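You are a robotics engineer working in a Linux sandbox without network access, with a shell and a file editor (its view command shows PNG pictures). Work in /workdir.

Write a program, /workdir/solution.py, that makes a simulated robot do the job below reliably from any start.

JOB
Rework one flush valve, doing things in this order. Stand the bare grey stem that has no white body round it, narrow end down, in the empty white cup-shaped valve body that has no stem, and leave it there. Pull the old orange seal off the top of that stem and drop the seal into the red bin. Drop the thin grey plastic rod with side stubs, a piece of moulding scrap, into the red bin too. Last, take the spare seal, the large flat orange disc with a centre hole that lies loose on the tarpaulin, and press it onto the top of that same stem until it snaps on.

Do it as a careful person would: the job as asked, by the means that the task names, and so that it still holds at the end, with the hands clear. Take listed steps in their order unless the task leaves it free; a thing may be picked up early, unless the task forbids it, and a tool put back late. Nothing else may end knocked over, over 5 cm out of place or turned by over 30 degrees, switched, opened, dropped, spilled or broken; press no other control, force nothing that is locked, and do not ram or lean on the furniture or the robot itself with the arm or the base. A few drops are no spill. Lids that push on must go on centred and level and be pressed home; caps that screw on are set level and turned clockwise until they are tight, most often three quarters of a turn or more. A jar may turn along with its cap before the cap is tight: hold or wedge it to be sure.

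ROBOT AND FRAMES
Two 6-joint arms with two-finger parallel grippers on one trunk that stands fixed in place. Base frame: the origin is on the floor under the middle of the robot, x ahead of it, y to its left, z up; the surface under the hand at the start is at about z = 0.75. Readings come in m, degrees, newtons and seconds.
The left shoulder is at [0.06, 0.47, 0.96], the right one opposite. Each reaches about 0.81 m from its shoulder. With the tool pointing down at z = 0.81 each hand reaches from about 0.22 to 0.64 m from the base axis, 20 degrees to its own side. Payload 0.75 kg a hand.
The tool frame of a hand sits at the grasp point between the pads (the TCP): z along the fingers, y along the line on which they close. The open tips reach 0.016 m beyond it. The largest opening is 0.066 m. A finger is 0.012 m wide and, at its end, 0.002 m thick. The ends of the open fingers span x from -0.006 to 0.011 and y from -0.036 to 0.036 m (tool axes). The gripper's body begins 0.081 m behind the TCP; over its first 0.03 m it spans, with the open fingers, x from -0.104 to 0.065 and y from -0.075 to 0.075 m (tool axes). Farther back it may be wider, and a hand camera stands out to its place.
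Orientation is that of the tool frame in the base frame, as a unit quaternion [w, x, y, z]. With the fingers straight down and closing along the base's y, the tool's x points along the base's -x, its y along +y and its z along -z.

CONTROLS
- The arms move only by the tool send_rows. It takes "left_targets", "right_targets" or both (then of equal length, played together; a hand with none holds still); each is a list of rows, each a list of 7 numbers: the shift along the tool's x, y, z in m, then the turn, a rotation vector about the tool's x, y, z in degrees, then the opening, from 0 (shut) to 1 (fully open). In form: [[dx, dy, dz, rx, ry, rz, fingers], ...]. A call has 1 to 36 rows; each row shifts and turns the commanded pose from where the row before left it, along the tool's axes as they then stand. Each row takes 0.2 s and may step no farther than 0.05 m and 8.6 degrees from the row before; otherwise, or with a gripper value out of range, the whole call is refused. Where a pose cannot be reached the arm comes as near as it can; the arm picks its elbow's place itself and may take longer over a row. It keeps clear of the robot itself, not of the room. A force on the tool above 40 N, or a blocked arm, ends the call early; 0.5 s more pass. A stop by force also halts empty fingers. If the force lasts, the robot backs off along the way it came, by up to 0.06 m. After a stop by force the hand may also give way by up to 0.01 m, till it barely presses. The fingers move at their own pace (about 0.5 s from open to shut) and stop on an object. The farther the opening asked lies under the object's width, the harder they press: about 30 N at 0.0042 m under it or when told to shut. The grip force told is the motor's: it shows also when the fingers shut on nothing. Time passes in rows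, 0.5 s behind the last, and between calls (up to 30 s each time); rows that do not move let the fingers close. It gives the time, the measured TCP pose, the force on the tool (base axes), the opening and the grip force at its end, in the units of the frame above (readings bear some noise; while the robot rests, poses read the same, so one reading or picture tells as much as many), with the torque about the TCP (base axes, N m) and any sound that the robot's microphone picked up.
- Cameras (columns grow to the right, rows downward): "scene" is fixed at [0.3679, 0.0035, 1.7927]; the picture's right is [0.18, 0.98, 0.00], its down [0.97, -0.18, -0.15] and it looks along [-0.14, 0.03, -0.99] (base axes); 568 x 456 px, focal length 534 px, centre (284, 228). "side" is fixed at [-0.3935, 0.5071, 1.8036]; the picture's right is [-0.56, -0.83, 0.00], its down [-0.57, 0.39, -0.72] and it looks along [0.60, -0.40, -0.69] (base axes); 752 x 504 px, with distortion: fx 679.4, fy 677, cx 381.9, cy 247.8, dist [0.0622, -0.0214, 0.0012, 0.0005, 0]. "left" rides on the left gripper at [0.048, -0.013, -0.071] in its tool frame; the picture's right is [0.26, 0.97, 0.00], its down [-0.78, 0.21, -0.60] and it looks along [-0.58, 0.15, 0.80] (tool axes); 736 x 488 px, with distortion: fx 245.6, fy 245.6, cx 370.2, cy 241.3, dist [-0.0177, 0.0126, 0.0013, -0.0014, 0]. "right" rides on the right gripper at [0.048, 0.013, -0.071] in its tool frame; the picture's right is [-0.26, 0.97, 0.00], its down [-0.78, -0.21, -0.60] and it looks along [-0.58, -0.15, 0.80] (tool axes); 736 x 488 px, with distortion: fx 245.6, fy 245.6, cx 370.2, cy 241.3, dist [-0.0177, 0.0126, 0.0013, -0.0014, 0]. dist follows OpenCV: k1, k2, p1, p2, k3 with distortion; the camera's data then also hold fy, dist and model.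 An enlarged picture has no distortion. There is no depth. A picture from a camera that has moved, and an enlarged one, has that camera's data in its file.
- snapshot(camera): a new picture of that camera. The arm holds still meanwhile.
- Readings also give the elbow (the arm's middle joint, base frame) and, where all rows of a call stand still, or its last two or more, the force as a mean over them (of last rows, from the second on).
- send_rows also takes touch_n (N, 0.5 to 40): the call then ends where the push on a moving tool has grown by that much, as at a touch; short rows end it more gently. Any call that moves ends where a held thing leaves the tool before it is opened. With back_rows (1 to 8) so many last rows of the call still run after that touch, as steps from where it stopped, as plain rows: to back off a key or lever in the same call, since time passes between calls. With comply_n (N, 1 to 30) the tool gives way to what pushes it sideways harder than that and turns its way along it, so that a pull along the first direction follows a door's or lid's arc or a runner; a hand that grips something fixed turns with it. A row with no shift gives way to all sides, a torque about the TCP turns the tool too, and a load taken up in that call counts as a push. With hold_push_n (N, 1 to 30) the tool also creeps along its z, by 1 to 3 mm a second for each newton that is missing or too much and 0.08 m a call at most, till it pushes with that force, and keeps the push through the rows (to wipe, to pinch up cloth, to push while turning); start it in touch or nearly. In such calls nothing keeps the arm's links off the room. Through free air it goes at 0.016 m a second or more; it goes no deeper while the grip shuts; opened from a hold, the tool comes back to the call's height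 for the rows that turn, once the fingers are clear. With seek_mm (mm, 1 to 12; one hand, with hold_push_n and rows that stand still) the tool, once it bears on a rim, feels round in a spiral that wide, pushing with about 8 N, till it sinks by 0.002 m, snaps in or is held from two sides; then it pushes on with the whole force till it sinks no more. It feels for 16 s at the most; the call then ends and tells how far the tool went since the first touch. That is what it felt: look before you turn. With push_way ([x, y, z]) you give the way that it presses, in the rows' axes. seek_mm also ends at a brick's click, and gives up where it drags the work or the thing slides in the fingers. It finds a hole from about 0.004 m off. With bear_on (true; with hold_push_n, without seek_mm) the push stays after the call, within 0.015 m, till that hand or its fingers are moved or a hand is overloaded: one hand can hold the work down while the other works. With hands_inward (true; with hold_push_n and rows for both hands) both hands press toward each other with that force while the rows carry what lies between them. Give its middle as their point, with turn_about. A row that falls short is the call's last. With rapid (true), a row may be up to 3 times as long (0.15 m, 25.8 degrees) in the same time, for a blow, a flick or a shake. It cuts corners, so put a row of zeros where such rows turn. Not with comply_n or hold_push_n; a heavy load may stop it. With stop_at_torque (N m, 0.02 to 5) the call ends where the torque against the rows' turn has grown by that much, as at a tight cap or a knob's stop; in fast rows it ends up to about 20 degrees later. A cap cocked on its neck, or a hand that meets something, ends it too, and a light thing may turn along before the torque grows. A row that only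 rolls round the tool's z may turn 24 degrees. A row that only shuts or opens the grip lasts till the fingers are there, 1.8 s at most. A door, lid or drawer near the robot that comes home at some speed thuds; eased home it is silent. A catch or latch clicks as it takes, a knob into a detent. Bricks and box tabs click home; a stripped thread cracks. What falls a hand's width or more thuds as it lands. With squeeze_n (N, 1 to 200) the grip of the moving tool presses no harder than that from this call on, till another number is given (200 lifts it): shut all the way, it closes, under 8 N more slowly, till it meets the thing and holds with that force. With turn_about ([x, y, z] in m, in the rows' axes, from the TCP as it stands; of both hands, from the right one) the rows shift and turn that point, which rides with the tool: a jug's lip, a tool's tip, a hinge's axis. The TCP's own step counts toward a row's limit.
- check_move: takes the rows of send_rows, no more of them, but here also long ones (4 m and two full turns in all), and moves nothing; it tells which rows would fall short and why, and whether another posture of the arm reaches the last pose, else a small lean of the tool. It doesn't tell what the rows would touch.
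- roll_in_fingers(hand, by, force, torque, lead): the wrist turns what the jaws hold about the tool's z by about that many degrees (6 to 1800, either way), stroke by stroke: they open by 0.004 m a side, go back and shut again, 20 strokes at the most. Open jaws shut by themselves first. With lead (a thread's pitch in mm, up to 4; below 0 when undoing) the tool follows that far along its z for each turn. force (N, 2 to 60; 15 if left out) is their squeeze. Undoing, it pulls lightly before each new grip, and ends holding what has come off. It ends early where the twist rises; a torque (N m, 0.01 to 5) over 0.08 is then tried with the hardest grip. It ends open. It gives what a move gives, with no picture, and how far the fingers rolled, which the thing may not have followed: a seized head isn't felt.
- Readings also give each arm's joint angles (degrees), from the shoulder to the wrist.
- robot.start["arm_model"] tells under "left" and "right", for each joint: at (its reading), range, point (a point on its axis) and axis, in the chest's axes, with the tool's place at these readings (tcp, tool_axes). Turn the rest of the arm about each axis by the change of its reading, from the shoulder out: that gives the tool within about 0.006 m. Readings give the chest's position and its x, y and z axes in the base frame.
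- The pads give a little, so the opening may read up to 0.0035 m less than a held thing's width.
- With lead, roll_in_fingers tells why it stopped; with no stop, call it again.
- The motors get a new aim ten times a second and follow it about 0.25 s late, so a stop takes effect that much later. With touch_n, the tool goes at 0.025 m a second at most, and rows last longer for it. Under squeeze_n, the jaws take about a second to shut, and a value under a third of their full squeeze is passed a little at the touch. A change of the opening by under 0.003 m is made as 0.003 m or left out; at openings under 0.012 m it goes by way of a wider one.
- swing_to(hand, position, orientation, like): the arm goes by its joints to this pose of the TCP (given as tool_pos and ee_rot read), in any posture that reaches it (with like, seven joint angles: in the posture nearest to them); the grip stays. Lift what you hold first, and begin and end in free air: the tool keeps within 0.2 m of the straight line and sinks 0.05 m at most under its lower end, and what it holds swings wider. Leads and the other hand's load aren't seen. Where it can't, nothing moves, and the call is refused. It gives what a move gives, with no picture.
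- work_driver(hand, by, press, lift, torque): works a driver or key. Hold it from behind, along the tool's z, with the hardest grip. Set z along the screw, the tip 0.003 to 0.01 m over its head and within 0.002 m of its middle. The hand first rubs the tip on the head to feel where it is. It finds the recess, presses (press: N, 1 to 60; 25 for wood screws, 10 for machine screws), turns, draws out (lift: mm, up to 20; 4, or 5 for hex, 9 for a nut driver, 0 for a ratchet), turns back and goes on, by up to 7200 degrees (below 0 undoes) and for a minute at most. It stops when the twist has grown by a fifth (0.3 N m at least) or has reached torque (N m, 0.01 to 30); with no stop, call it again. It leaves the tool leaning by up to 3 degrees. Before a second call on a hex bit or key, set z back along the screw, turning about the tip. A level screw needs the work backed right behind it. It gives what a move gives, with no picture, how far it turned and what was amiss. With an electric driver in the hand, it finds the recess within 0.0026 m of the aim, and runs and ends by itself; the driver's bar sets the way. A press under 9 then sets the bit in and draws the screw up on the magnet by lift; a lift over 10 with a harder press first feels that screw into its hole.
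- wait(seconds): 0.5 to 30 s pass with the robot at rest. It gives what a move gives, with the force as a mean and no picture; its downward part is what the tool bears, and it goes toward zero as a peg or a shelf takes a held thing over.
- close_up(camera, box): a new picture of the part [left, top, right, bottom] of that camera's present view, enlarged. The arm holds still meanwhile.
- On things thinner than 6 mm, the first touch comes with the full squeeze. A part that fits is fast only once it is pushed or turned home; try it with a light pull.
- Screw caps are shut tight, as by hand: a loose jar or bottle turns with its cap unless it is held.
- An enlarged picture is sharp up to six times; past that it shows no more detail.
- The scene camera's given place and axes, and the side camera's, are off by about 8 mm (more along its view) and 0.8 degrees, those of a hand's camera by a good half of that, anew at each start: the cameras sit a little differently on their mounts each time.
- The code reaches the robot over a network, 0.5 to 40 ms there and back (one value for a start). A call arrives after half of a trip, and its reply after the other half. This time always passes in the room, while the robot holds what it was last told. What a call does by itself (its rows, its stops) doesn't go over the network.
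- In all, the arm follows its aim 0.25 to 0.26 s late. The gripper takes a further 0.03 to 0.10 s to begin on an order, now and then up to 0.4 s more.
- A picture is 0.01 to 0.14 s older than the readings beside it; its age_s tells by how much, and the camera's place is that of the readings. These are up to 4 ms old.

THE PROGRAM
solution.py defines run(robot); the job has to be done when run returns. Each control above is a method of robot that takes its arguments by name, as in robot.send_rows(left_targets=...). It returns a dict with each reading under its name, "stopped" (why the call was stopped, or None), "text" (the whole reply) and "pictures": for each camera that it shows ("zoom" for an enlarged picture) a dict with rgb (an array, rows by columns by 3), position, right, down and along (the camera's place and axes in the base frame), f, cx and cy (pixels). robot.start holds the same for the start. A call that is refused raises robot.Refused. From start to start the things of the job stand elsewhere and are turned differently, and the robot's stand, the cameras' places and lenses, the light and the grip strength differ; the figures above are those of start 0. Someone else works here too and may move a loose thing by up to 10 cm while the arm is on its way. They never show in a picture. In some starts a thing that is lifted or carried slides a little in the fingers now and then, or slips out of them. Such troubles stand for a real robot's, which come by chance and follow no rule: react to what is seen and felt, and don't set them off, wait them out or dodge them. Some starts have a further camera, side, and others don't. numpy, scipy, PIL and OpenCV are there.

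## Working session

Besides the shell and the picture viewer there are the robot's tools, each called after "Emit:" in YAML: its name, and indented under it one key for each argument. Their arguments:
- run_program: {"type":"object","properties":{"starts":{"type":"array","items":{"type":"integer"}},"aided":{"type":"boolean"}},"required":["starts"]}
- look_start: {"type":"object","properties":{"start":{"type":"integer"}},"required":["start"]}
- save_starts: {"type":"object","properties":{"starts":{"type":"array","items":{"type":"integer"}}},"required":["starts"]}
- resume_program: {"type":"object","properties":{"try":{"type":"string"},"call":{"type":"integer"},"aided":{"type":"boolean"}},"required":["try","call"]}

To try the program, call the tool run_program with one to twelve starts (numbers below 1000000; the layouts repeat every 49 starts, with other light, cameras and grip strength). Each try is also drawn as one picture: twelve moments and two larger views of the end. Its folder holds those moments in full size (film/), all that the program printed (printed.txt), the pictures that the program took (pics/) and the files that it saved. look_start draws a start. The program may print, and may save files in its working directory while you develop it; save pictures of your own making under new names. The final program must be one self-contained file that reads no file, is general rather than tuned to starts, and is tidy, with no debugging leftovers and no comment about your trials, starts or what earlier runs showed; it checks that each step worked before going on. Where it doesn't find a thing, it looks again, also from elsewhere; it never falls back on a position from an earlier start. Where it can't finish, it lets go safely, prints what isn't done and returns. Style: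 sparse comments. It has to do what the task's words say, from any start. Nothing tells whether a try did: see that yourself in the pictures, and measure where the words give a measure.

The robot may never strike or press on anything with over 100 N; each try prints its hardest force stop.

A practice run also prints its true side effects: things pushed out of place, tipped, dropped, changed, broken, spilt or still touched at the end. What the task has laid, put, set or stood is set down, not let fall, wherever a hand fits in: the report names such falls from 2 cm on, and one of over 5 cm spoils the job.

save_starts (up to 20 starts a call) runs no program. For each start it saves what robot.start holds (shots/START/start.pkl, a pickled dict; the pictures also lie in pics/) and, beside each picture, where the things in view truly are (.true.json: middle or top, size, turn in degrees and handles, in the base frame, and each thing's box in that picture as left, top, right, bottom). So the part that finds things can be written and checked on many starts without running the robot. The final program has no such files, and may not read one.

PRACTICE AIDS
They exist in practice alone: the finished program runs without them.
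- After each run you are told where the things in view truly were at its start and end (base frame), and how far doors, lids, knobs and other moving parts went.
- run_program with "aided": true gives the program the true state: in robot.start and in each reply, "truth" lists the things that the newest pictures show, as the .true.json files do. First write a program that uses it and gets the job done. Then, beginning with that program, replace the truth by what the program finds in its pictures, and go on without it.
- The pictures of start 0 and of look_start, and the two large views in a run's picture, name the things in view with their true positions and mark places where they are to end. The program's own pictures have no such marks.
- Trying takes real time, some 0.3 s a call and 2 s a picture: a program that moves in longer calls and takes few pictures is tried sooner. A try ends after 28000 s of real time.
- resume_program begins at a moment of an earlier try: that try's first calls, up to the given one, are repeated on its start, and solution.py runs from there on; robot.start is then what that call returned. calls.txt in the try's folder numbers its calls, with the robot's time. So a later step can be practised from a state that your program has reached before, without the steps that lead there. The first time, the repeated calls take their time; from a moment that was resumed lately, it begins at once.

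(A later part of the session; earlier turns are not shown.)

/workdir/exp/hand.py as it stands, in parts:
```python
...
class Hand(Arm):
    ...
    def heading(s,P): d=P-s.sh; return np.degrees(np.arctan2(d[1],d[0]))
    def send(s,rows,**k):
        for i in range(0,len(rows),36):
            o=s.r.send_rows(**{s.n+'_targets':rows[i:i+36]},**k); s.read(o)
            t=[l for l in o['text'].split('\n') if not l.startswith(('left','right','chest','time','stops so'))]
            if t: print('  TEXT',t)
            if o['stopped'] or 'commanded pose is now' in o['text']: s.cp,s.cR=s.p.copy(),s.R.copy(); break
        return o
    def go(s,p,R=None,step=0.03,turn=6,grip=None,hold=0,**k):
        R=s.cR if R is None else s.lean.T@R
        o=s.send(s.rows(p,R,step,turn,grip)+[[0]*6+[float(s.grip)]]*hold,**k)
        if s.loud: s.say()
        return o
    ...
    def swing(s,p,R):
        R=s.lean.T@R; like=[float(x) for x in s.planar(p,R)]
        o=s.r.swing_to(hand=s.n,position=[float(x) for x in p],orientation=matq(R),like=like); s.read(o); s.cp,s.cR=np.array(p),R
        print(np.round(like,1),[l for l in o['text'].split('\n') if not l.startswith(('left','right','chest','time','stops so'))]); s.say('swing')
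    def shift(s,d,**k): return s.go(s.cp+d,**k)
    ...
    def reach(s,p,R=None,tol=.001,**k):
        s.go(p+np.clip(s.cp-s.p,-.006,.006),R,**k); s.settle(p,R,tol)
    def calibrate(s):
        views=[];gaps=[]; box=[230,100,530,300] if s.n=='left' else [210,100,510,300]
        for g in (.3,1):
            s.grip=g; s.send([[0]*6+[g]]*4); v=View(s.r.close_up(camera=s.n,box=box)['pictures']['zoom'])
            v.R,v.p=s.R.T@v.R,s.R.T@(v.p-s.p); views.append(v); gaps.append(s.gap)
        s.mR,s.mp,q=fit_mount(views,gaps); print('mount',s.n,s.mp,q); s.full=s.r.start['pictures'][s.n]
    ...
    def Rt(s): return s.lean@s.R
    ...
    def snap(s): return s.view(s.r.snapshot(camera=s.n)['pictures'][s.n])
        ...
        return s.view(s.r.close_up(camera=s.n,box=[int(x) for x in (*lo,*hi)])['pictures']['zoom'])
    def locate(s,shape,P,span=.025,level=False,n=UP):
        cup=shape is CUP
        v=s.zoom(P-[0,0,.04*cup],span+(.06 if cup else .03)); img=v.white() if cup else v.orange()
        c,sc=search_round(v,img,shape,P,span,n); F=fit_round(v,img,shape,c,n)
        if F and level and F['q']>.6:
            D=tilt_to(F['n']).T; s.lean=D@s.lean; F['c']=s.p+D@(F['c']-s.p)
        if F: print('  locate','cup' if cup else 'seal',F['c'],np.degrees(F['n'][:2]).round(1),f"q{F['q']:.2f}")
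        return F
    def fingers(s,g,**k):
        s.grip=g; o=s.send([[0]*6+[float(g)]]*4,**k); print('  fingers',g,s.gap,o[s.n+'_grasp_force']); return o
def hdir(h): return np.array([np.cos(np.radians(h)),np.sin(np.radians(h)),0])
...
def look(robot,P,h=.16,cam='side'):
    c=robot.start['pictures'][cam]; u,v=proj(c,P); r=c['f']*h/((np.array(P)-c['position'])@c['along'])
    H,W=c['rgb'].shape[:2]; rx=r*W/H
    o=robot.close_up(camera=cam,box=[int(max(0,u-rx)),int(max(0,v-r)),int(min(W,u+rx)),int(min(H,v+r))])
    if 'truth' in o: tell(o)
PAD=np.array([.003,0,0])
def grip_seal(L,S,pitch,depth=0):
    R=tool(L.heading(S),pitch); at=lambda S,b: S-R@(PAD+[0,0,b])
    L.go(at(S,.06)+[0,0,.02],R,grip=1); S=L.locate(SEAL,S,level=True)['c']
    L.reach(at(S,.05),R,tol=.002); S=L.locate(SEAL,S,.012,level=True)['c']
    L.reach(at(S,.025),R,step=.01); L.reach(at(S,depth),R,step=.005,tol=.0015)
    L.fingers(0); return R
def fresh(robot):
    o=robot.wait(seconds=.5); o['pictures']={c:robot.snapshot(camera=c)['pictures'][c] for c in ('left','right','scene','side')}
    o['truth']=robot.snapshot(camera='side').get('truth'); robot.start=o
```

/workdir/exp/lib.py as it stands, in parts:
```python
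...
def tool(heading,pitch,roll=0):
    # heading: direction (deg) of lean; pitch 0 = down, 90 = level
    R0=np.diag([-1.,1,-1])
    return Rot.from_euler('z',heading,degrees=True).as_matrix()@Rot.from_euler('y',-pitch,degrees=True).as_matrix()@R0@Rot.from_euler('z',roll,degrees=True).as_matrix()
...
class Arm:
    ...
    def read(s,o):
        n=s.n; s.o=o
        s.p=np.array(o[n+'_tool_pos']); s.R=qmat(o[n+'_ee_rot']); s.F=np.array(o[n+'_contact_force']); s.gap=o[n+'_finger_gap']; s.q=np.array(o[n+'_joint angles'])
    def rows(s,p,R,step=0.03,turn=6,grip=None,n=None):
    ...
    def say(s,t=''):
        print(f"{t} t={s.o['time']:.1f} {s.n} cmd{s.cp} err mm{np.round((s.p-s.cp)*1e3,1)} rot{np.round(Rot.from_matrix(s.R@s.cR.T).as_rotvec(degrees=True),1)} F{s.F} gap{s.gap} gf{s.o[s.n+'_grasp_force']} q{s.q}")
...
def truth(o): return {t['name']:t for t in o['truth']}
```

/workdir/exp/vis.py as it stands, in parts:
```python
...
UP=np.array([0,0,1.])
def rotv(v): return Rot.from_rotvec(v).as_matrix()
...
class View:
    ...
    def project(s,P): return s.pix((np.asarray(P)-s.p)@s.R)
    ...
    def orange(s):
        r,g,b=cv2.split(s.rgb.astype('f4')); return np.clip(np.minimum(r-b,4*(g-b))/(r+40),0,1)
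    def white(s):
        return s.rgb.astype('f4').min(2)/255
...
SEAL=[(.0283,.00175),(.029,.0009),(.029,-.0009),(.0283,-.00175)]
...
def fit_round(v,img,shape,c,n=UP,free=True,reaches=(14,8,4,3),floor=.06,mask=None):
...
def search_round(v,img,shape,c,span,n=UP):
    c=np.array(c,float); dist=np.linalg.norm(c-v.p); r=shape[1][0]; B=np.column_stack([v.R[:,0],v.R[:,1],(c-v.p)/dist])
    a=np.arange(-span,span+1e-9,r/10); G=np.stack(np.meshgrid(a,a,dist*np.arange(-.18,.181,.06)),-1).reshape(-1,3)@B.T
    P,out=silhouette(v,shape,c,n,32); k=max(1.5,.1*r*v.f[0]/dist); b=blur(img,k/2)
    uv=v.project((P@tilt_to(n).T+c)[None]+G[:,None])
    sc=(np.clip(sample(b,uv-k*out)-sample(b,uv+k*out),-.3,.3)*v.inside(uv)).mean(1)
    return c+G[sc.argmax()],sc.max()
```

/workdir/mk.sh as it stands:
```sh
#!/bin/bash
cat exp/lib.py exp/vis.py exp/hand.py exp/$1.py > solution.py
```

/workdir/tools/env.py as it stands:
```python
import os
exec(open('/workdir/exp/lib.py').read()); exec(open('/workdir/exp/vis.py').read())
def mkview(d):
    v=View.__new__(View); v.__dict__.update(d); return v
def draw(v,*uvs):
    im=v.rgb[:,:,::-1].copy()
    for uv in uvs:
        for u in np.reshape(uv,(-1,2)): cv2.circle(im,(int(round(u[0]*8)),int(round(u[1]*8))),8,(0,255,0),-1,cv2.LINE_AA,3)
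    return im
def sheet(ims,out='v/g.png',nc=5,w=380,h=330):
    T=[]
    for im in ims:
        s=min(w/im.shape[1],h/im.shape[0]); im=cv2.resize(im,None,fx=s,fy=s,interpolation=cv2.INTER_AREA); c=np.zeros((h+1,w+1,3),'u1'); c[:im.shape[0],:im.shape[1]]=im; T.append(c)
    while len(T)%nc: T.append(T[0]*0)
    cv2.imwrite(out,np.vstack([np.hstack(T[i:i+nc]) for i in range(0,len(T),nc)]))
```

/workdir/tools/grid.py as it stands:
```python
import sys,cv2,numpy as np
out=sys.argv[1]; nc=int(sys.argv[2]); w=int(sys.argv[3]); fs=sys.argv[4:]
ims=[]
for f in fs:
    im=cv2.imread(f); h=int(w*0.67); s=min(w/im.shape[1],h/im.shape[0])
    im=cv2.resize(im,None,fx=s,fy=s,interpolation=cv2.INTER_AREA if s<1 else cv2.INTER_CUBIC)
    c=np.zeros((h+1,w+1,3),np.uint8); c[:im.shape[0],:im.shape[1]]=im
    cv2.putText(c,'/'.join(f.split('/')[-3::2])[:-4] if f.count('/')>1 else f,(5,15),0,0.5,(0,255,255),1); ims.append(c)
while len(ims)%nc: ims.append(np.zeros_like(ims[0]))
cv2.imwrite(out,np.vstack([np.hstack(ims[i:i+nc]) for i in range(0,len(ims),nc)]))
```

```bash
cd /workdir; cat > exp/e8.py <<'EOF'
def run(robot):
    fresh(robot)
    T=truth(robot.start); L=Hand(robot,'left'); Rr=Hand(robot,'right')
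    S=np.array(T['orange seal']['centre'])
    L.shift([0,0,.03]+.05*hdir(120)); L.calibrate(); Rr.calibrate()
    h=Rr.heading(S); d=hdir(h)
    RL=grip_seal(L,S,10); S=L.p+L.Rt@PAD; print('S by left',S)
    R=tool(h,80); G=S-[0,0,.058]-R@PAD
    Rr.go(S-.25*d+[0,0,.08],tool(h,40))
    Rr.swing(G-.13*d+[0,0,.03],R); Rr.go(G-.08*d,R); Rr.reach(G-.07*d,R,tol=.002); Rr.snap()
    for back in (.05,.035):
        F=Rr.locate(SEAL,S,.02,level=True); S=F['c']; G=S-[0,0,.058]-R@PAD
        Rr.reach(G-back*d,R,step=.01,tol=.0015)
    F=Rr.locate(SEAL,S,.02); Rr.snap()
    Rr.reach(G-.004*d,R,step=.005,tol=.002); Rr.snap()
    Rr.fingers(0); Rr.say(); look(robot,S-[0,0,.05]); L.read(Rr.o); L.say()
    Rr.shift([0,0,-.008]); L.read(Rr.o); L.say(); Rr.say()
    for i in range(16):
        o=L.shift([0,0,.002]); Rr.read(o); print(f'L {L.p[2]:.4f} {L.F} gap{L.gap} R {Rr.p[2]:.4f} {Rr.F}')
    look(robot,S-[0,0,.05]); L.snap()
EOF
./mk.sh e8
```

```text
(no output)
```

Emit:
resume_program:
  try: "010_start3"
  call: 73
  aided: true

```text
start 3: the program crashed; ended at 93 s after 45 calls; force stops 0; side effects: open valve seal is still touched; picture: runs/013_start3/film.png
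truly, at the start (base frame, m): pull-out valve stem middle [0.43, 0.08, 0.869], turned -90.0 degrees; take-apart flush valve middle [0.35, 0.22, 0.809], turned -90.0 degrees; orange seal middle [0.43, 0.08, 0.985], turned -90.0 degrees; reject bin middle [0.32, -0.17, 0.812], turned 0.0 degrees; plastic sprue middle [0.252, 0.022, 0.753], turned -112.0 degrees; rubber washer middle [0.527, -0.113, 0.79], turned 25.0 degrees; rubber washer middle [0.507, -0.136, 0.778], turned 122.0 degrees; rubber washer middle [0.514, -0.142, 0.778], turned 87.0 degrees; rubber washer middle [0.538, -0.105, 0.789], turned 144.0 degrees; rubber washer middle [0.521, -0.152, 0.779], turned 82.0 degrees; rubber washer middle [0.527, -0.161, 0.779], turned -179.0 degrees; rubber washer middle [0.536, -0.173, 0.778], turned -121.0 degrees; rubber washer middle [0.589, -0.134, 0.806], turned -51.0 degrees; rubber washer middle [0.548, -0.183, 0.776], turned -64.0 degrees; rubber washer middle [0.562, -0.139, 0.774], turned -118.0 degrees; rubber washer middle [0.562, -0.101, 0.753], turned -99.0 degrees
truly, at the end (base frame, m): pull-out valve stem middle [0.344, 0.216, 0.87], turned -85.0 degrees; take-apart flush valve middle [0.343, 0.216, 0.809], turned -94.0 degrees; orange seal middle [0.343, 0.216, 0.986], turned -85.0 degrees; reject bin middle [0.32, -0.17, 0.812], turned 0.0 degrees; plastic sprue middle [0.252, 0.022, 0.753], turned -112.0 degrees; spare seal middle [0.5, 0.2, 0.752], turned -90.0 degrees; rubber washer middle [0.527, -0.113, 0.79], turned 25.0 degrees; rubber washer middle [0.538, -0.105, 0.789], turned 144.0 degrees; rubber washer middle [0.507, -0.136, 0.778], turned 122.0 degrees; rubber washer middle [0.514, -0.142, 0.778], turned 87.0 degrees; rubber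 washer middle [0.562, -0.101, 0.753], turned -99.0 degrees; rubber washer middle [0.521, -0.152, 0.779], turned 82.0 degrees; rubber washer middle [0.527, -0.161, 0.779], turned -179.0 degrees; rubber washer middle [0.582, -0.11, 0.759], turned 46.0 degrees; rubber washer middle [0.562, -0.139, 0.774], turned -118.0 degrees; torn rubber washer middle [0.622, 0.487, 0.786], turned 17.0 degrees
mount left [ 0.0509 -0.0161 -0.0763] 0.8947368421052632
mount right [ 0.0425  0.0156 -0.0612] 0.6842105263157895
  locate seal [0.3403 0.215  0.9864] [0.3 1.4] q0.88
   settle 3 err [ 0.4 -0.2 -1.1] [ 0.4  0.4 -0. ] F [-0.3 -1.4  3.6]
  locate seal [0.3408 0.2152 0.9868] [-0.3  0.1] q0.99
   settle 7 err [ 0.1  0.2 -0.3] [-0.2 -0.4  0.3] F [-7.9  6.  -2.4]
   settle 5 err [-0.2 -0.1 -0.2] [-0.1 -0.2 -0. ] F [-11.7  10.3  -5.8]
  fingers 0 0.0549 32.7
S by left [0.3411 0.2148 0.9871]
[ 67.7  27.6   0.  104.7   0.  -32.2   0. ] []
swing t=89.9 right cmd[0.2918 0.095  0.962 ] err mm[-1.3  0.5 -3.4] rot[-0.6  0.3  0.2] F[2.  4.8 7.3] gap0.0661 gf0.1 q[ 67.9  27.8   0.  104.5   0.3 -31.6  -0.3]
   settle 2 err [ 1.4  0.7 -1.1] [ 0.4  0.  -0.2] F [-1.8 -4.1  4.6]
Traceback (most recent call last):
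  File "solution.py", line 227, in run
    F=Rr.locate(SEAL,S,.02,level=True); S=F['c']; G=S-[0,0,.058]-R@PAD
                                          ~^^^^^
TypeError: 'NoneType' object is not subscriptable
```

```bash
cd /workdir; ls runs/013_start3/pics/*.png | tail -n 8; python3 tools/grid.py v/g.png 2 640 $(ls runs/013_start3/pics/*.png | tail -n 2) runs/013_start3/pics/099_zoom.png runs/013_start3/pics/101_zoom.png
```

```text
runs/013_start3/pics/094_zoom.png
runs/013_start3/pics/096_zoom.png
runs/013_start3/pics/099_zoom.png
runs/013_start3/pics/101_zoom.png
runs/013_start3/pics/103_zoom.png
runs/013_start3/pics/109_zoom.png
runs/013_start3/pics/135_right.png
runs/013_start3/pics/136_zoom.png
```

View /workdir/v/g.png

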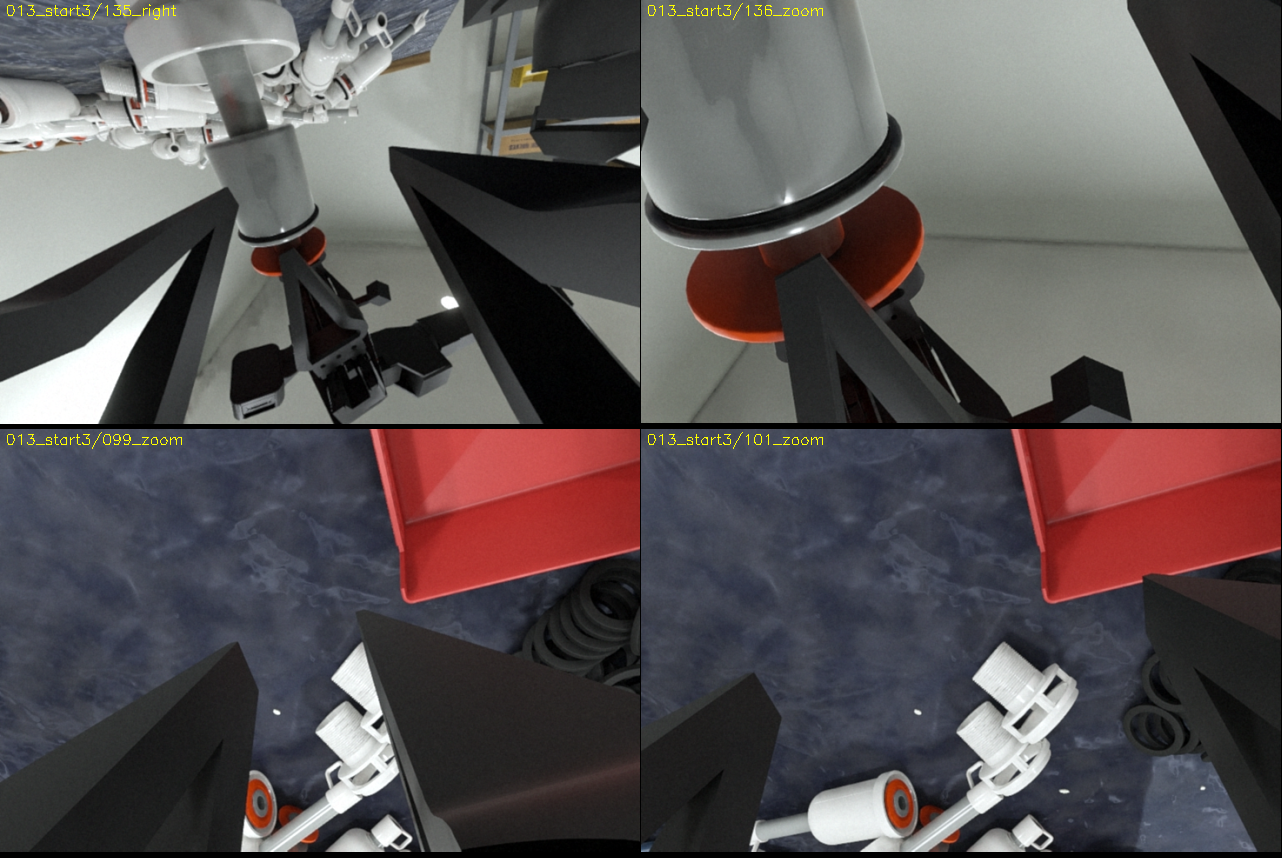

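```bash
cd /workdir; cat >> tools/env.py <<'EOF'
import json
def loadpic(path):
    d=json.load(open(path.replace('.png','.json'))); d['rgb']=cv2.imread(path)[:,:,::-1].copy()
    for k in ('position','right','down','along'): d[k]=np.array(d[k])
    return d
EOF
cat > /tmp/t.py <<'EOF'
exec(open('/workdir/tools/env.py').read())
p=loadpic('runs/013_start3/pics/136_zoom.png'); v=View(p); f=View(loadpic('runs/013_start3/pics/135_right.png'))
print(v.p,v.R, v.f,v.c,v.w,v.h)
# nominal mount
r=np.array([-.26,.97,0]);dn=np.array([-.78,-.21,-.6]);al=np.array([-.58,-.15,.8])
M=np.column_stack([r,dn,al]); u,s,vt=np.linalg.svd(M); M=u@vt
Rt=f.R@M.T; tcp=f.p-Rt@np.array([.048,.013,-.071]); print('tcp',tcp,Rt)
for name,mp in (('nom',[.048,.013,-.071]),('cal',[.0425,.0156,-.0612])):
    v.p=tcp+Rt@np.array(mp)
    rr,g,b=cv2.split(v.rgb.astype('f4')); img=np.clip((rr-g)/(rr+40),0,1)
    S=np.array([.343,.216,.986])
    c,sc=search_round(v,img,SEAL,S,.03); F=fit_round(v,img,SEAL,c)
    print(name,c,sc,F['c'],np.degrees(F['n'][:2]),F['q'],'tool',Rt.T@(F['c']-tcp),Rt.T@(S-tcp))
cv2.imwrite('v/g.png',draw(v,F['uv']))
EOF
python3 /tmp/t.py
```

```text
[0.2737 0.0839 0.8969] [[-0.877   0.0183  0.48  ]
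 [ 0.4108 -0.4896  0.7691]
 [ 0.2491  0.8718  0.4219]] [777.9 777.9] [310.7 153.7] 736 486
tcp [0.3156 0.1517 0.9311] [[-0.0658 -0.9243  0.3759]
 [-0.1716  0.3816  0.9083]
 [-0.9829 -0.0048 -0.1837]]Traceback (most recent call last):
  File "/tmp/t.py", line 13, in <module>
    print(name,c,sc,F['c'],np.degrees(F['n'][:2]),F['q'],'tool',Rt.T@(F['c']-tcp),Rt.T@(S-tcp))
                    ~^^^^^
TypeError: 'NoneType' object is not subscriptable
```

View /workdir/v/g.png

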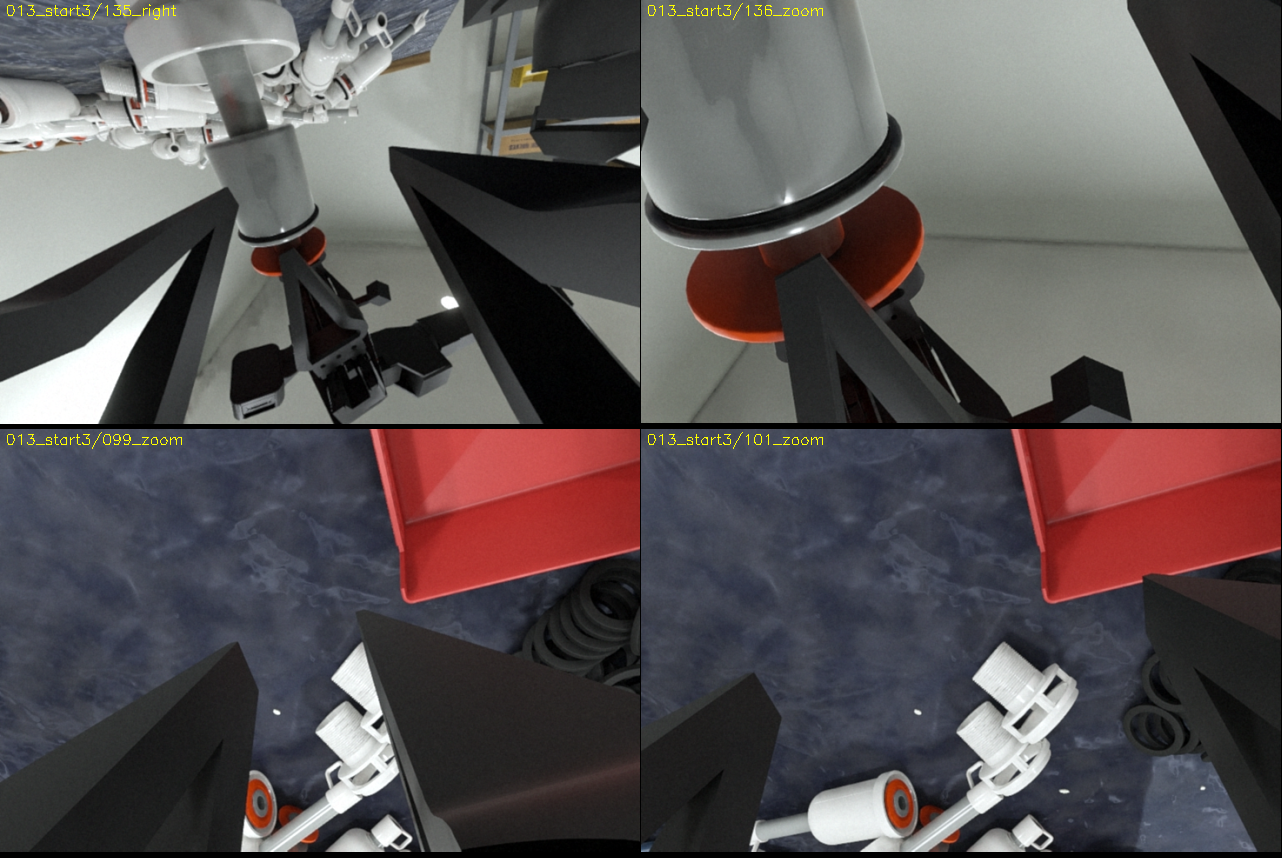

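```bash
cd /workdir; cat > /tmp/t.py <<'EOF'
exec(open('/workdir/tools/env.py').read())
p=loadpic('runs/013_start3/pics/136_zoom.png'); v=View(p); f=View(loadpic('runs/013_start3/pics/135_right.png'))
r=np.array([-.26,.97,0]);dn=np.array([-.78,-.21,-.6]);al=np.array([-.58,-.15,.8])
M=np.column_stack([r,dn,al]); u,s,vt=np.linalg.svd(M); M=u@vt
Rt=f.R@M.T; tcp=f.p-Rt@np.array([.048,.013,-.071])
for name,mp in (('nom',[.048,.013,-.071]),('cal',[.0425,.0156,-.0612])):
    v.p=tcp+Rt@np.array(mp)
    rr,g,b=cv2.split(v.rgb.astype('f4')); img=np.clip((rr-g)/(rr+40),0,1)
    S=np.array([.343,.216,.986]); print(v.project(S))
    c,sc=search_round(v,img,SEAL,S,.04); F=fit_round(v,img,SEAL,c); print(c,sc)
    if F: print(name,c,sc,F['c'],np.degrees(F['n'][:2]),F['q'],'tool',Rt.T@(F['c']-tcp),Rt.T@(S-tcp))
if F: cv2.imwrite('v/g.png',draw(v,F['uv']))
EOF
python3 /tmp/t.py
```

```text
[381.4534 218.0662]
[0.3742 0.1842 0.9839] 0.18029414
nom [0.3742 0.1842 0.9839] 0.18029414 [0.3758 0.1862 0.9848] [3.7629 0.1748] 0.5 tool [-0.0627 -0.0428  0.0442] [-0.0668 -0.0011  0.0587]
[367.3276 232.6033]
[0.3758 0.1948 0.9874] 0.18276447
cal [0.3758 0.1948 0.9874] 0.18276447 [0.3775 0.1971 0.9884] [3.7629 0.1776] 0.5 tool [-0.0682 -0.0402  0.054 ] [-0.0668 -0.0011  0.0587]
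```

```bash
cd /workdir; ls runs/013_start3/film; python3 -c "
from PIL import Image
import glob
for f in sorted(glob.glob('runs/013_start3/film/*')): print(f, Image.open(f).size) if f.endswith('png') or f.endswith('jpg') else None
print(Image.open('runs/013_start3/film.png').size)"
```

```text
00_55s.png
01_58s.png
02_58s.png
03_65s.png
04_70s.png
05_76s.png
06_76s.png
07_81s.png
08_88s.png
09_93s.png
10_93s.png
11_93s.png
runs/013_start3/film/00_55s.png (640, 400)
runs/013_start3/film/01_58s.png (640, 400)
runs/013_start3/film/02_58s.png (640, 400)
runs/013_start3/film/03_65s.png (640, 400)
runs/013_start3/film/04_70s.png (640, 400)
runs/013_start3/film/05_76s.png (640, 400)
runs/013_start3/film/06_76s.png (640, 400)
runs/013_start3/film/07_81s.png (640, 400)
runs/013_start3/film/08_88s.png (640, 400)
runs/013_start3/film/09_93s.png (640, 400)
runs/013_start3/film/10_93s.png (640, 400)
runs/013_start3/film/11_93s.png (640, 400)
(1280, 1000)
```

View /workdir/runs/013_start3/film.png

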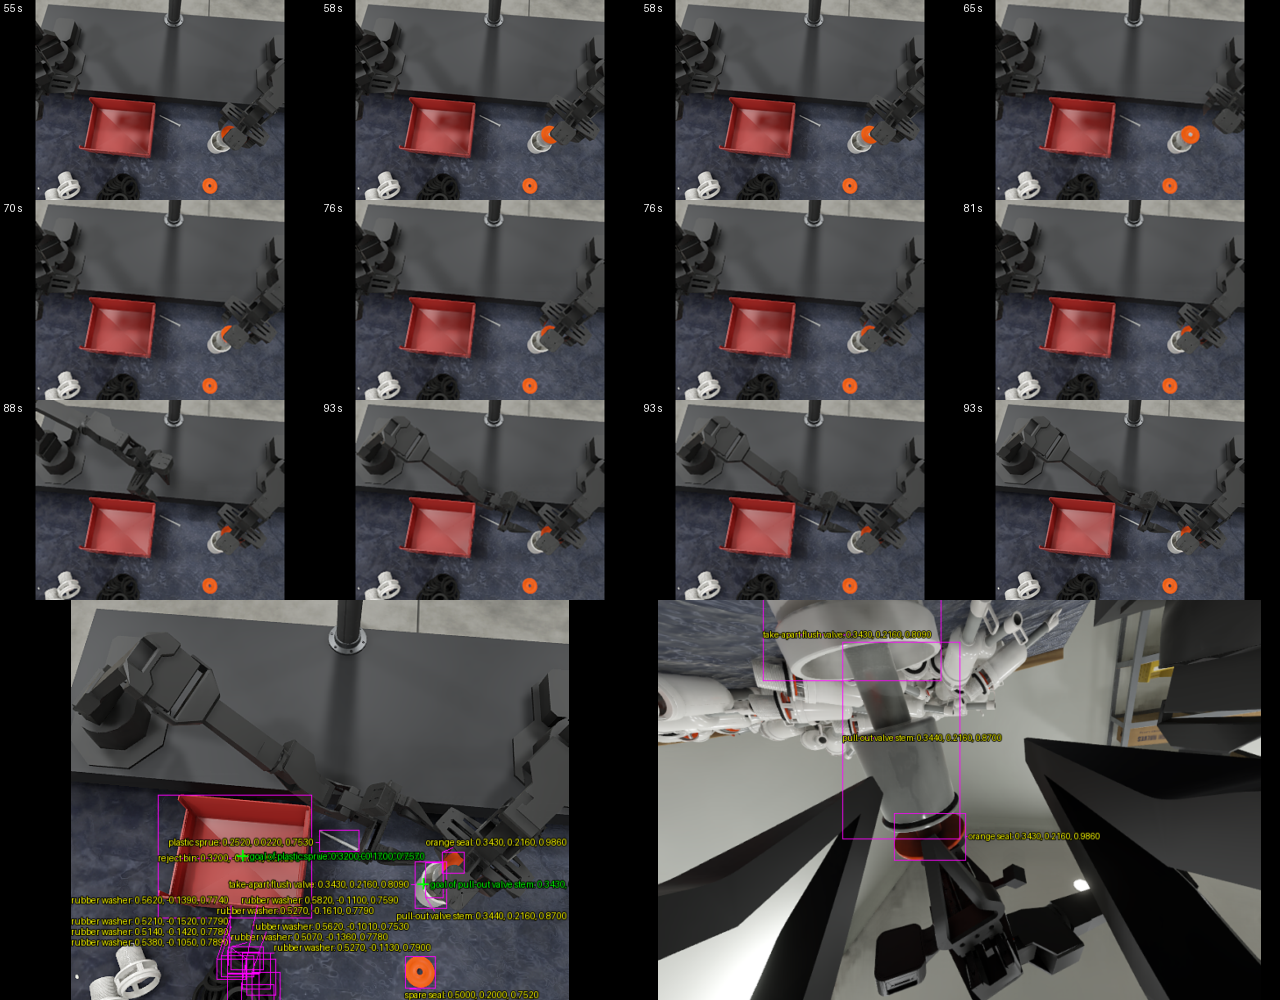

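```bash
cd /workdir; python3 - <<'EOF'
s=open('exp/vis.py').read()
s=s.replace("    def white(s):","    def red(s):\n        r,g,b=cv2.split(s.rgb.astype('f4')); return np.clip((r-g)/(r+40),0,1)\n    def white(s):")
open('exp/vis.py','w').write(s)
s=open('exp/hand.py').read()
s=s.replace("level=False,n=UP):","level=False,n=UP,under=False):").replace("img=v.white() if cup else v.orange()","img=v.white() if cup else v.red() if under else v.orange()").replace("F['q']>.6","F['q']>(.4 if under else .6)")
open('exp/hand.py','w').write(s)
EOF
cat > exp/e8.py <<'EOF'
def run(robot):
    fresh(robot)
    T=truth(robot.start); L=Hand(robot,'left'); Rr=Hand(robot,'right')
    S=np.array(T['orange seal']['centre'])
    L.shift([0,0,.03]+.05*hdir(120)); L.calibrate(); Rr.calibrate()
    h=Rr.heading(S); d=hdir(h)
    RL=grip_seal(L,S,10); S=L.p+L.Rt@PAD; print('S by left',S)
    R=tool(h,80); G=S-[0,0,.058]-R@PAD
    Rr.go(S-.25*d+[0,0,.08],tool(h,40))
    Rr.swing(G-.13*d+[0,0,.03],R); Rr.go(G-.09*d,R); Rr.reach(G-.08*d,R,tol=.002); Rr.snap()
    for back,span in ((.06,.06),(.045,.02),(.035,.015)):
        F=Rr.locate(SEAL,S,span,level=True,under=True); S=F['c']; h=Rr.heading(S); d=hdir(h); R=tool(h,80); G=S-[0,0,.058]-R@PAD
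        Rr.reach(G-back*d,R,step=.01,tol=.0015)
    F=Rr.locate(SEAL,S,.02,under=True); Rr.snap()
    Rr.reach(G-.004*d,R,step=.005,tol=.002); Rr.snap()
    Rr.fingers(0); Rr.say(); look(robot,S-[0,0,.05]); L.read(Rr.o); L.say()
    Rr.shift([0,0,-.008]); L.read(Rr.o); L.say(); Rr.say()
    for i in range(16):
        o=L.shift([0,0,.002]); Rr.read(o); print(f'L {L.p[2]:.4f} {L.F} gap{L.gap} R {Rr.p[2]:.4f} {Rr.F}')
    look(robot,S-[0,0,.05]); L.snap()
EOF
./mk.sh e8
```

```text
(no output)
```

Emit:
resume_program:
  try: "010_start3"
  call: 73
  aided: true

```text
start 3: the program crashed; ended at 100 s after 53 calls; force stops 0; side effects: open valve seal is still touched; picture: runs/014_start3/film.png
truly, at the start (base frame, m): pull-out valve stem middle [0.43, 0.08, 0.869], turned -90.0 degrees; take-apart flush valve middle [0.35, 0.22, 0.809], turned -90.0 degrees; orange seal middle [0.43, 0.08, 0.985], turned -90.0 degrees; reject bin middle [0.32, -0.17, 0.812], turned 0.0 degrees; plastic sprue middle [0.252, 0.022, 0.753], turned -112.0 degrees; rubber washer middle [0.527, -0.113, 0.79], turned 25.0 degrees; rubber washer middle [0.507, -0.136, 0.778], turned 122.0 degrees; rubber washer middle [0.514, -0.142, 0.778], turned 87.0 degrees; rubber washer middle [0.538, -0.105, 0.789], turned 144.0 degrees; rubber washer middle [0.521, -0.152, 0.779], turned 82.0 degrees; rubber washer middle [0.527, -0.161, 0.779], turned -179.0 degrees; rubber washer middle [0.536, -0.173, 0.778], turned -121.0 degrees; rubber washer middle [0.589, -0.134, 0.806], turned -51.0 degrees; rubber washer middle [0.548, -0.183, 0.776], turned -64.0 degrees; rubber washer middle [0.562, -0.139, 0.774], turned -118.0 degrees; rubber washer middle [0.562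, -0.101, 0.753], turned -99.0 degrees
truly, at the end (base frame, m): pull-out valve stem middle [0.343, 0.216, 0.87], turned -85.0 degrees; take-apart flush valve middle [0.343, 0.216, 0.809], turned -94.0 degrees; orange seal middle [0.343, 0.215, 0.986], turned -85.0 degrees; reject bin middle [0.32, -0.17, 0.812], turned 0.0 degrees; plastic sprue middle [0.252, 0.022, 0.753], turned -112.0 degrees; spare seal middle [0.5, 0.2, 0.752], turned -90.0 degrees; rubber washer middle [0.527, -0.113, 0.79], turned 25.0 degrees; rubber washer middle [0.538, -0.105, 0.789], turned 144.0 degrees; rubber washer middle [0.507, -0.136, 0.778], turned 122.0 degrees; rubber washer middle [0.514, -0.142, 0.778], turned 87.0 degrees; rubber washer middle [0.521, -0.152, 0.779], turned 82.0 degrees; rubber washer middle [0.562, -0.101, 0.753], turned -99.0 degrees; rubber washer middle [0.527, -0.161, 0.779], turned -179.0 degrees; rubber washer middle [0.562, -0.139, 0.774], turned -118.0 degrees; rubber washer middle [0.582, -0.11, 0.759], turned 46.0 degrees; rubber washer middle [0.589, -0.134, 0.806], turned -51.0 degrees
mount left [ 0.0509 -0.0161 -0.0763] 0.8947368421052632
mount right [ 0.0425  0.0156 -0.0612] 0.6842105263157895
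  locate seal [0.3402 0.215  0.9864] [0.3 1.4] q0.88
   settle 5 err [-0.8  0.5  0.4] [-0.3 -0.2  0.1] F [-10.4  11.4  -9.1]
  locate seal [0.3406 0.2152 0.9867] [-0.2  0.2] q1.00
   settle 9 err [ 0.1 -0.7 -1.1] [0.  0.2 0.1] F [ 6.1 -7.3  5.3]
   settle 6 err [ 0.1 -1.   0.3] [-0.3 -0.1  0.1] F [-11.6  10.2  -5.7]
  fingers 0 0.0549 33.1
S by left [0.3412 0.2144 0.9874]
[ 67.7  27.5   0.  104.7   0.  -32.2   0. ] []
swing t=94.2 right cmd[0.2919 0.0947 0.9624] err mm[-1.   0.8 -3.2] rot[-0.9  0.4  0.1] F[2.7 4.  7.4] gap0.0661 gf0.0 q[ 67.8  27.6   0.  104.4   0.2 -31.   -0.2]
FAR t=100.3 right cmd[0.311  0.1422 0.9607] err mm[  0.7  -2.2 -33.9] rot[-2.9  1.2 -0.3] F[  5.7  12.5 -10.7] gap0.0661 gf0.0 q[ 67.7  38.7   0.   91.4   0.7 -29.4  -0.6]
Traceback (most recent call last):
  File "solution.py", line 227, in run
    Rr.swing(G-.13*d+[0,0,.03],R); Rr.go(G-.09*d,R); Rr.reach(G-.08*d,R,tol=.002); Rr.snap()
                                                     ~~~~~~~~^^^^^^^^^^^^^^^^^^^^
  File "solution.py", line 174, in reach
    s.go(p+np.clip(s.cp-s.p,-.006,.006),R,**k); s.settle(p,R,tol)
                                                ~~~~~~~~^^^^^^^^^
  File "solution.py", line 170, in settle
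    if np.linalg.norm(e)>.025 or np.linalg.norm(w)>.1 or np.linalg.norm(s.cp-p)>.025: s.say('FAR'); raise RuntimeError('far')
                                                                                                    ^^^^^^^^^^^^^^^^^^^^^^^^^
RuntimeError: far
```

```bash
cd /workdir; cat >> exp/hand.py <<'EOF'
def track(s,p,R,step=.008,tol=(.0015,.0015,.0015),tries=12,say=True):
    p0=s.p.copy(); n=max(1,int(np.ceil(np.linalg.norm(p-p0)/step))); worst=np.zeros(3); tol=np.array(tol)
    for i in range(1,n+tries):
        e=p0+(p-p0)*min(1,i/n)-s.p; w=Rot.from_matrix(s.lean.T@R@s.R.T).as_rotvec()
        if i>n:
            if (abs(e)<tol).all() and np.linalg.norm(w)<.015: break
            e=e*np.where(abs(e)<tol,.4,.9)
        if np.linalg.norm(s.cp-s.p)>.06: raise RuntimeError('far')
        s.send(s.rows(s.cp+e,rotv(.6*w)@s.cR,.01,3)); d=s.p-(p0+(p-p0)*min(1,i/n)); worst=np.where(abs(d)>abs(worst),d,worst)
    print(f'   track {n}+{i-n} err',np.round((s.p-p)*1e3,1),'worst',np.round(worst*1e3,1),'off',np.round((s.cp-s.p)*1e3,1),np.degrees(w).round(1),'F',s.F)
Hand.track=track
EOF
cat > exp/e8.py <<'EOF'
def run(robot):
    fresh(robot)
    T=truth(robot.start); L=Hand(robot,'left'); Rr=Hand(robot,'right')
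    S=np.array(T['orange seal']['centre'])
    L.shift([0,0,.03]+.05*hdir(120)); L.calibrate(); Rr.calibrate()
    h=Rr.heading(S); d=hdir(h)
    RL=grip_seal(L,S,10); S=L.p+L.Rt@PAD; print('S by left',S)
    R=tool(h,80); G=S-[0,0,.058]-R@PAD
    Rr.go(S-.25*d+[0,0,.08],tool(h,40))
    Rr.swing(G-.13*d+[0,0,.03],R); Rr.go(G-.09*d+[0,0,.018],R); Rr.say(); Rr.snap()
    for back,span in ((.07,.06),(.05,.02),(.04,.015)):
        F=Rr.locate(SEAL,S,span,level=True,under=True); S=F['c']; h=Rr.heading(S); d=hdir(h); R=tool(h,80); G=S-[0,0,.058]-R@PAD
        Rr.track(G-back*d+[0,0,back/10],R,tol=(.002,.002,.008))
    F=Rr.locate(SEAL,S,.02,under=True); Rr.snap()
    Rr.track(G-.004*d,R,tol=(.002,.002,.008)); Rr.snap()
    Rr.fingers(0); Rr.say(); look(robot,S-[0,0,.05]); L.read(Rr.o); L.say()
    for i in range(4):
        Rr.shift([0,0,-.01]); L.read(Rr.o); print(f'L {L.p[2]:.4f} {L.F} gap{L.gap} R {Rr.p[2]:.4f} {Rr.F} {Rr.gap}')
    for i in range(20):
        o=L.shift([0,0,.003]); Rr.read(o); print(f'L {L.p[2]:.4f} {L.F} gap{L.gap} R {Rr.p[2]:.4f} {Rr.F}')
    look(robot,S-[0,0,.05]); L.snap()
EOF
./mk.sh e8
```

```text
(no output)
```

Emit:
resume_program:
  try: "010_start3"
  call: 73
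  aided: true

```text
start 3: the program ran to its end; ended at 125 s after 95 calls; force stops 0; side effects: open valve stem is still touched; open valve seal is still touched; picture: runs/015_start3/film.png
truly, at the start (base frame, m): pull-out valve stem middle [0.43, 0.08, 0.869], turned -90.0 degrees; take-apart flush valve middle [0.35, 0.22, 0.809], turned -90.0 degrees; orange seal middle [0.43, 0.08, 0.985], turned -90.0 degrees; reject bin middle [0.32, -0.17, 0.812], turned 0.0 degrees; plastic sprue middle [0.252, 0.022, 0.753], turned -112.0 degrees; rubber washer middle [0.527, -0.113, 0.79], turned 25.0 degrees; rubber washer middle [0.507, -0.136, 0.778], turned 122.0 degrees; rubber washer middle [0.514, -0.142, 0.778], turned 87.0 degrees; rubber washer middle [0.538, -0.105, 0.789], turned 144.0 degrees; rubber washer middle [0.521, -0.152, 0.779], turned 82.0 degrees; rubber washer middle [0.527, -0.161, 0.779], turned -179.0 degrees; rubber washer middle [0.536, -0.173, 0.778], turned -121.0 degrees; rubber washer middle [0.589, -0.134, 0.806], turned -51.0 degrees; rubber washer middle [0.548, -0.183, 0.776], turned -64.0 degrees; rubber washer middle [0.562, -0.139, 0.774], turned -118.0 degrees; rubber washer middle [0.562, -0.101, 0.753], turned -99.0 degrees
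truly, at the end (base frame, m): pull-out valve stem middle [0.347, 0.221, 0.869], turned -84.0 degrees; take-apart flush valve middle [0.349, 0.221, 0.809], turned -95.0 degrees; orange seal middle [0.343, 0.215, 1.033], turned -84.0 degrees; reject bin middle [0.32, -0.17, 0.812], turned 0.0 degrees; plastic sprue middle [0.252, 0.022, 0.753], turned -112.0 degrees; spare seal middle [0.5, 0.2, 0.752], turned -90.0 degrees; rubber washer middle [0.538, -0.105, 0.789], turned 144.0 degrees; rubber washer middle [0.527, -0.113, 0.79], turned 25.0 degrees; torn rubber washer middle [0.622, 0.487, 0.786], turned 17.0 degrees; valve base middle [0.622, 0.484, 0.785], turned 17.0 degrees; rubber washer middle [0.507, -0.136, 0.778], turned 122.0 degrees; rubber washer middle [0.562, -0.101, 0.753], turned -99.0 degrees; finished flush valve middle [0.428, 0.627, 0.809], turned -170.0 degrees; rubber washer middle [0.514, -0.142, 0.778], turned 87.0 degrees; valve stem middle [0.423, 0.621, 0.807], slid to 0.0015 (shut 0.0, open -0.032); rubber washer middle [0.521, -0.152, 0.779], turned 82.0 degrees
truly, parts that move: valve stem slides from 0 (shut) to -32 (open) mm: 1.5 at the start, 1.5 to 1.5 on the way, 1.5 at the end
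.5 -1.3] off [ 0.7  3.9 11.3] [0.4 0.1 0. ] F [ -8.5 -21.    2.7]
  locate seal [0.3705 0.1982 0.9916] [0.2 0.2] q0.40
   track 5+1 err [-0.6  0.1  0.6] worst [-1.1  0.6 -1.1] off [ 3.5  3.3 11.9] [ 0.1  0.  -0.2] F [-12.1 -23.3   2.9]
  fingers 0 0.0522 32.7
 t=107.2 right cmd[0.3727 0.1981 0.9491] err mm[ -4.5  -1.7 -12.8] rot[-1.4  0.6  0.4] F[-11.4 -21.9   2.1] gap0.0522 gf32.7 q[ 64.9  50.2   0.   65.8  -4.1 -14.9   6.4]
  truth [('valv', [0.346, 0.214, 0.87], 1), ('flus', [0.348, 0.214, 0.809], 0), ('oran', [0.344, 0.215, 0.986], 1), ('spar', [0.5, 0.2, 0.752], 0)]
 t=107.2 left cmd[0.3429 0.2127 0.974 ] err mm[ 1.8 -0.9 13.8] rot[-0.8 -1.3  0.2] F[-3.1  3.2 -0.6] gap0.0546 gf32.9 q[ 41.7  -0.5   0.  105.2   1.1  64.7  -0.3]
L 0.9874 [-1.7  3.6 -0.3] gap0.0546 R 0.9356 [ -7.1 -17.1   7.6] 0.0522
L 0.9872 [-1.5  5.7 -0.4] gap0.0546 R 0.9353 [-10.8 -23.1  11.9] 0.0522
L 0.9872 [-0.5  5.6 -0.4] gap0.0546 R 0.9351 [-11.1 -24.6  14.4] 0.0522
L 0.9871 [-0.2  6.   0.9] gap0.0546 R 0.9349 [-10.  -21.3  17.5] 0.0522
L 0.9871 [-2.5  7.7 -7.4] gap0.0546 R 0.9350 [-12.2 -23.2  18.5]
L 0.9868 [ -7.8  13.1 -14.2] gap0.0546 R 0.9350 [-10.2 -18.5  17.7]
L 0.9870 [ -9.9  13.4 -18.2] gap0.0546 R 0.9352 [ -9.5 -16.8  16.7]
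  TEXT ['heard: pop']
L 0.9913 [ -5.3  10.1 -10.7] gap0.0546 R 0.9350 [ -9.  -15.3  16.9]
L 0.9933 [-4.1  4.4 -8.6] gap0.0546 R 0.9350 [ -8.  -13.4  16.6]
L 0.9955 [-3.9  4.1 -9.3] gap0.0546 R 0.9349 [ -6.9 -12.4  16.7]
L 0.9979 [-3.5  3.7 -9. ] gap0.0546 R 0.9349 [ -6.4 -12.8  16. ]
L 0.9997 [-2.7  3.6 -9. ] gap0.0546 R 0.9349 [-6.4 -9.7 16.2]
L 1.0020 [-2.1  2.4 -9.6] gap0.0546 R 0.9349 [-5.1 -9.6 15.1]
L 1.0053 [ -2.2   2.2 -10.6] gap0.0546 R 0.9349 [-6.4 -9.1 15.3]
L 1.0077 [ -1.3   0.8 -10.5] gap0.0546 R 0.9349 [-4.4 -9.1 15.8]
L 1.0104 [ -0.8   0.8 -10.3] gap0.0546 R 0.9349 [-5.3 -8.3 15.4]
L 1.0131 [-0.3  1.7 -9.8] gap0.0546 R 0.9349 [-3.7 -7.3 14.9]
L 1.0160 [ -0.3   1.6 -10.4] gap0.0546 R 0.9349 [-4.7 -7.4 16.1]
L 1.0180 [  1.1   0.1 -10.9] gap0.0546 R 0.9349 [-3.3 -6.5 16.8]
L 1.0216 [  0.5   1.  -11.1] gap0.0546 R 0.9349 [-4.6 -6.2 15.6]
L 1.0242 [  1.2   0.3 -10. ] gap0.0546 R 0.9349 [-3.4 -6.4 15.3]
L 1.0276 [ -0.9  -1.  -10.3] gap0.0546 R 0.9349 [-3.6 -5.4 15. ]
L 1.0307 [ -1.5  -0.5 -10.3] gap0.0546 R 0.9349 [-3.5 -6.4 15.8]
L 1.0338 [  0.2   0.5 -10.9] gap0.0546 R 0.9349 [-2.8 -4.4 15.5]
  truth [('valv', [0.347, 0.221, 0.869], 1), ('flus', [0.349, 0.221, 0.809], 0), ('oran', [0.343, 0.215, 1.032], 1), ('spar', [0.5, 0.2, 0.752], 0)]
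```

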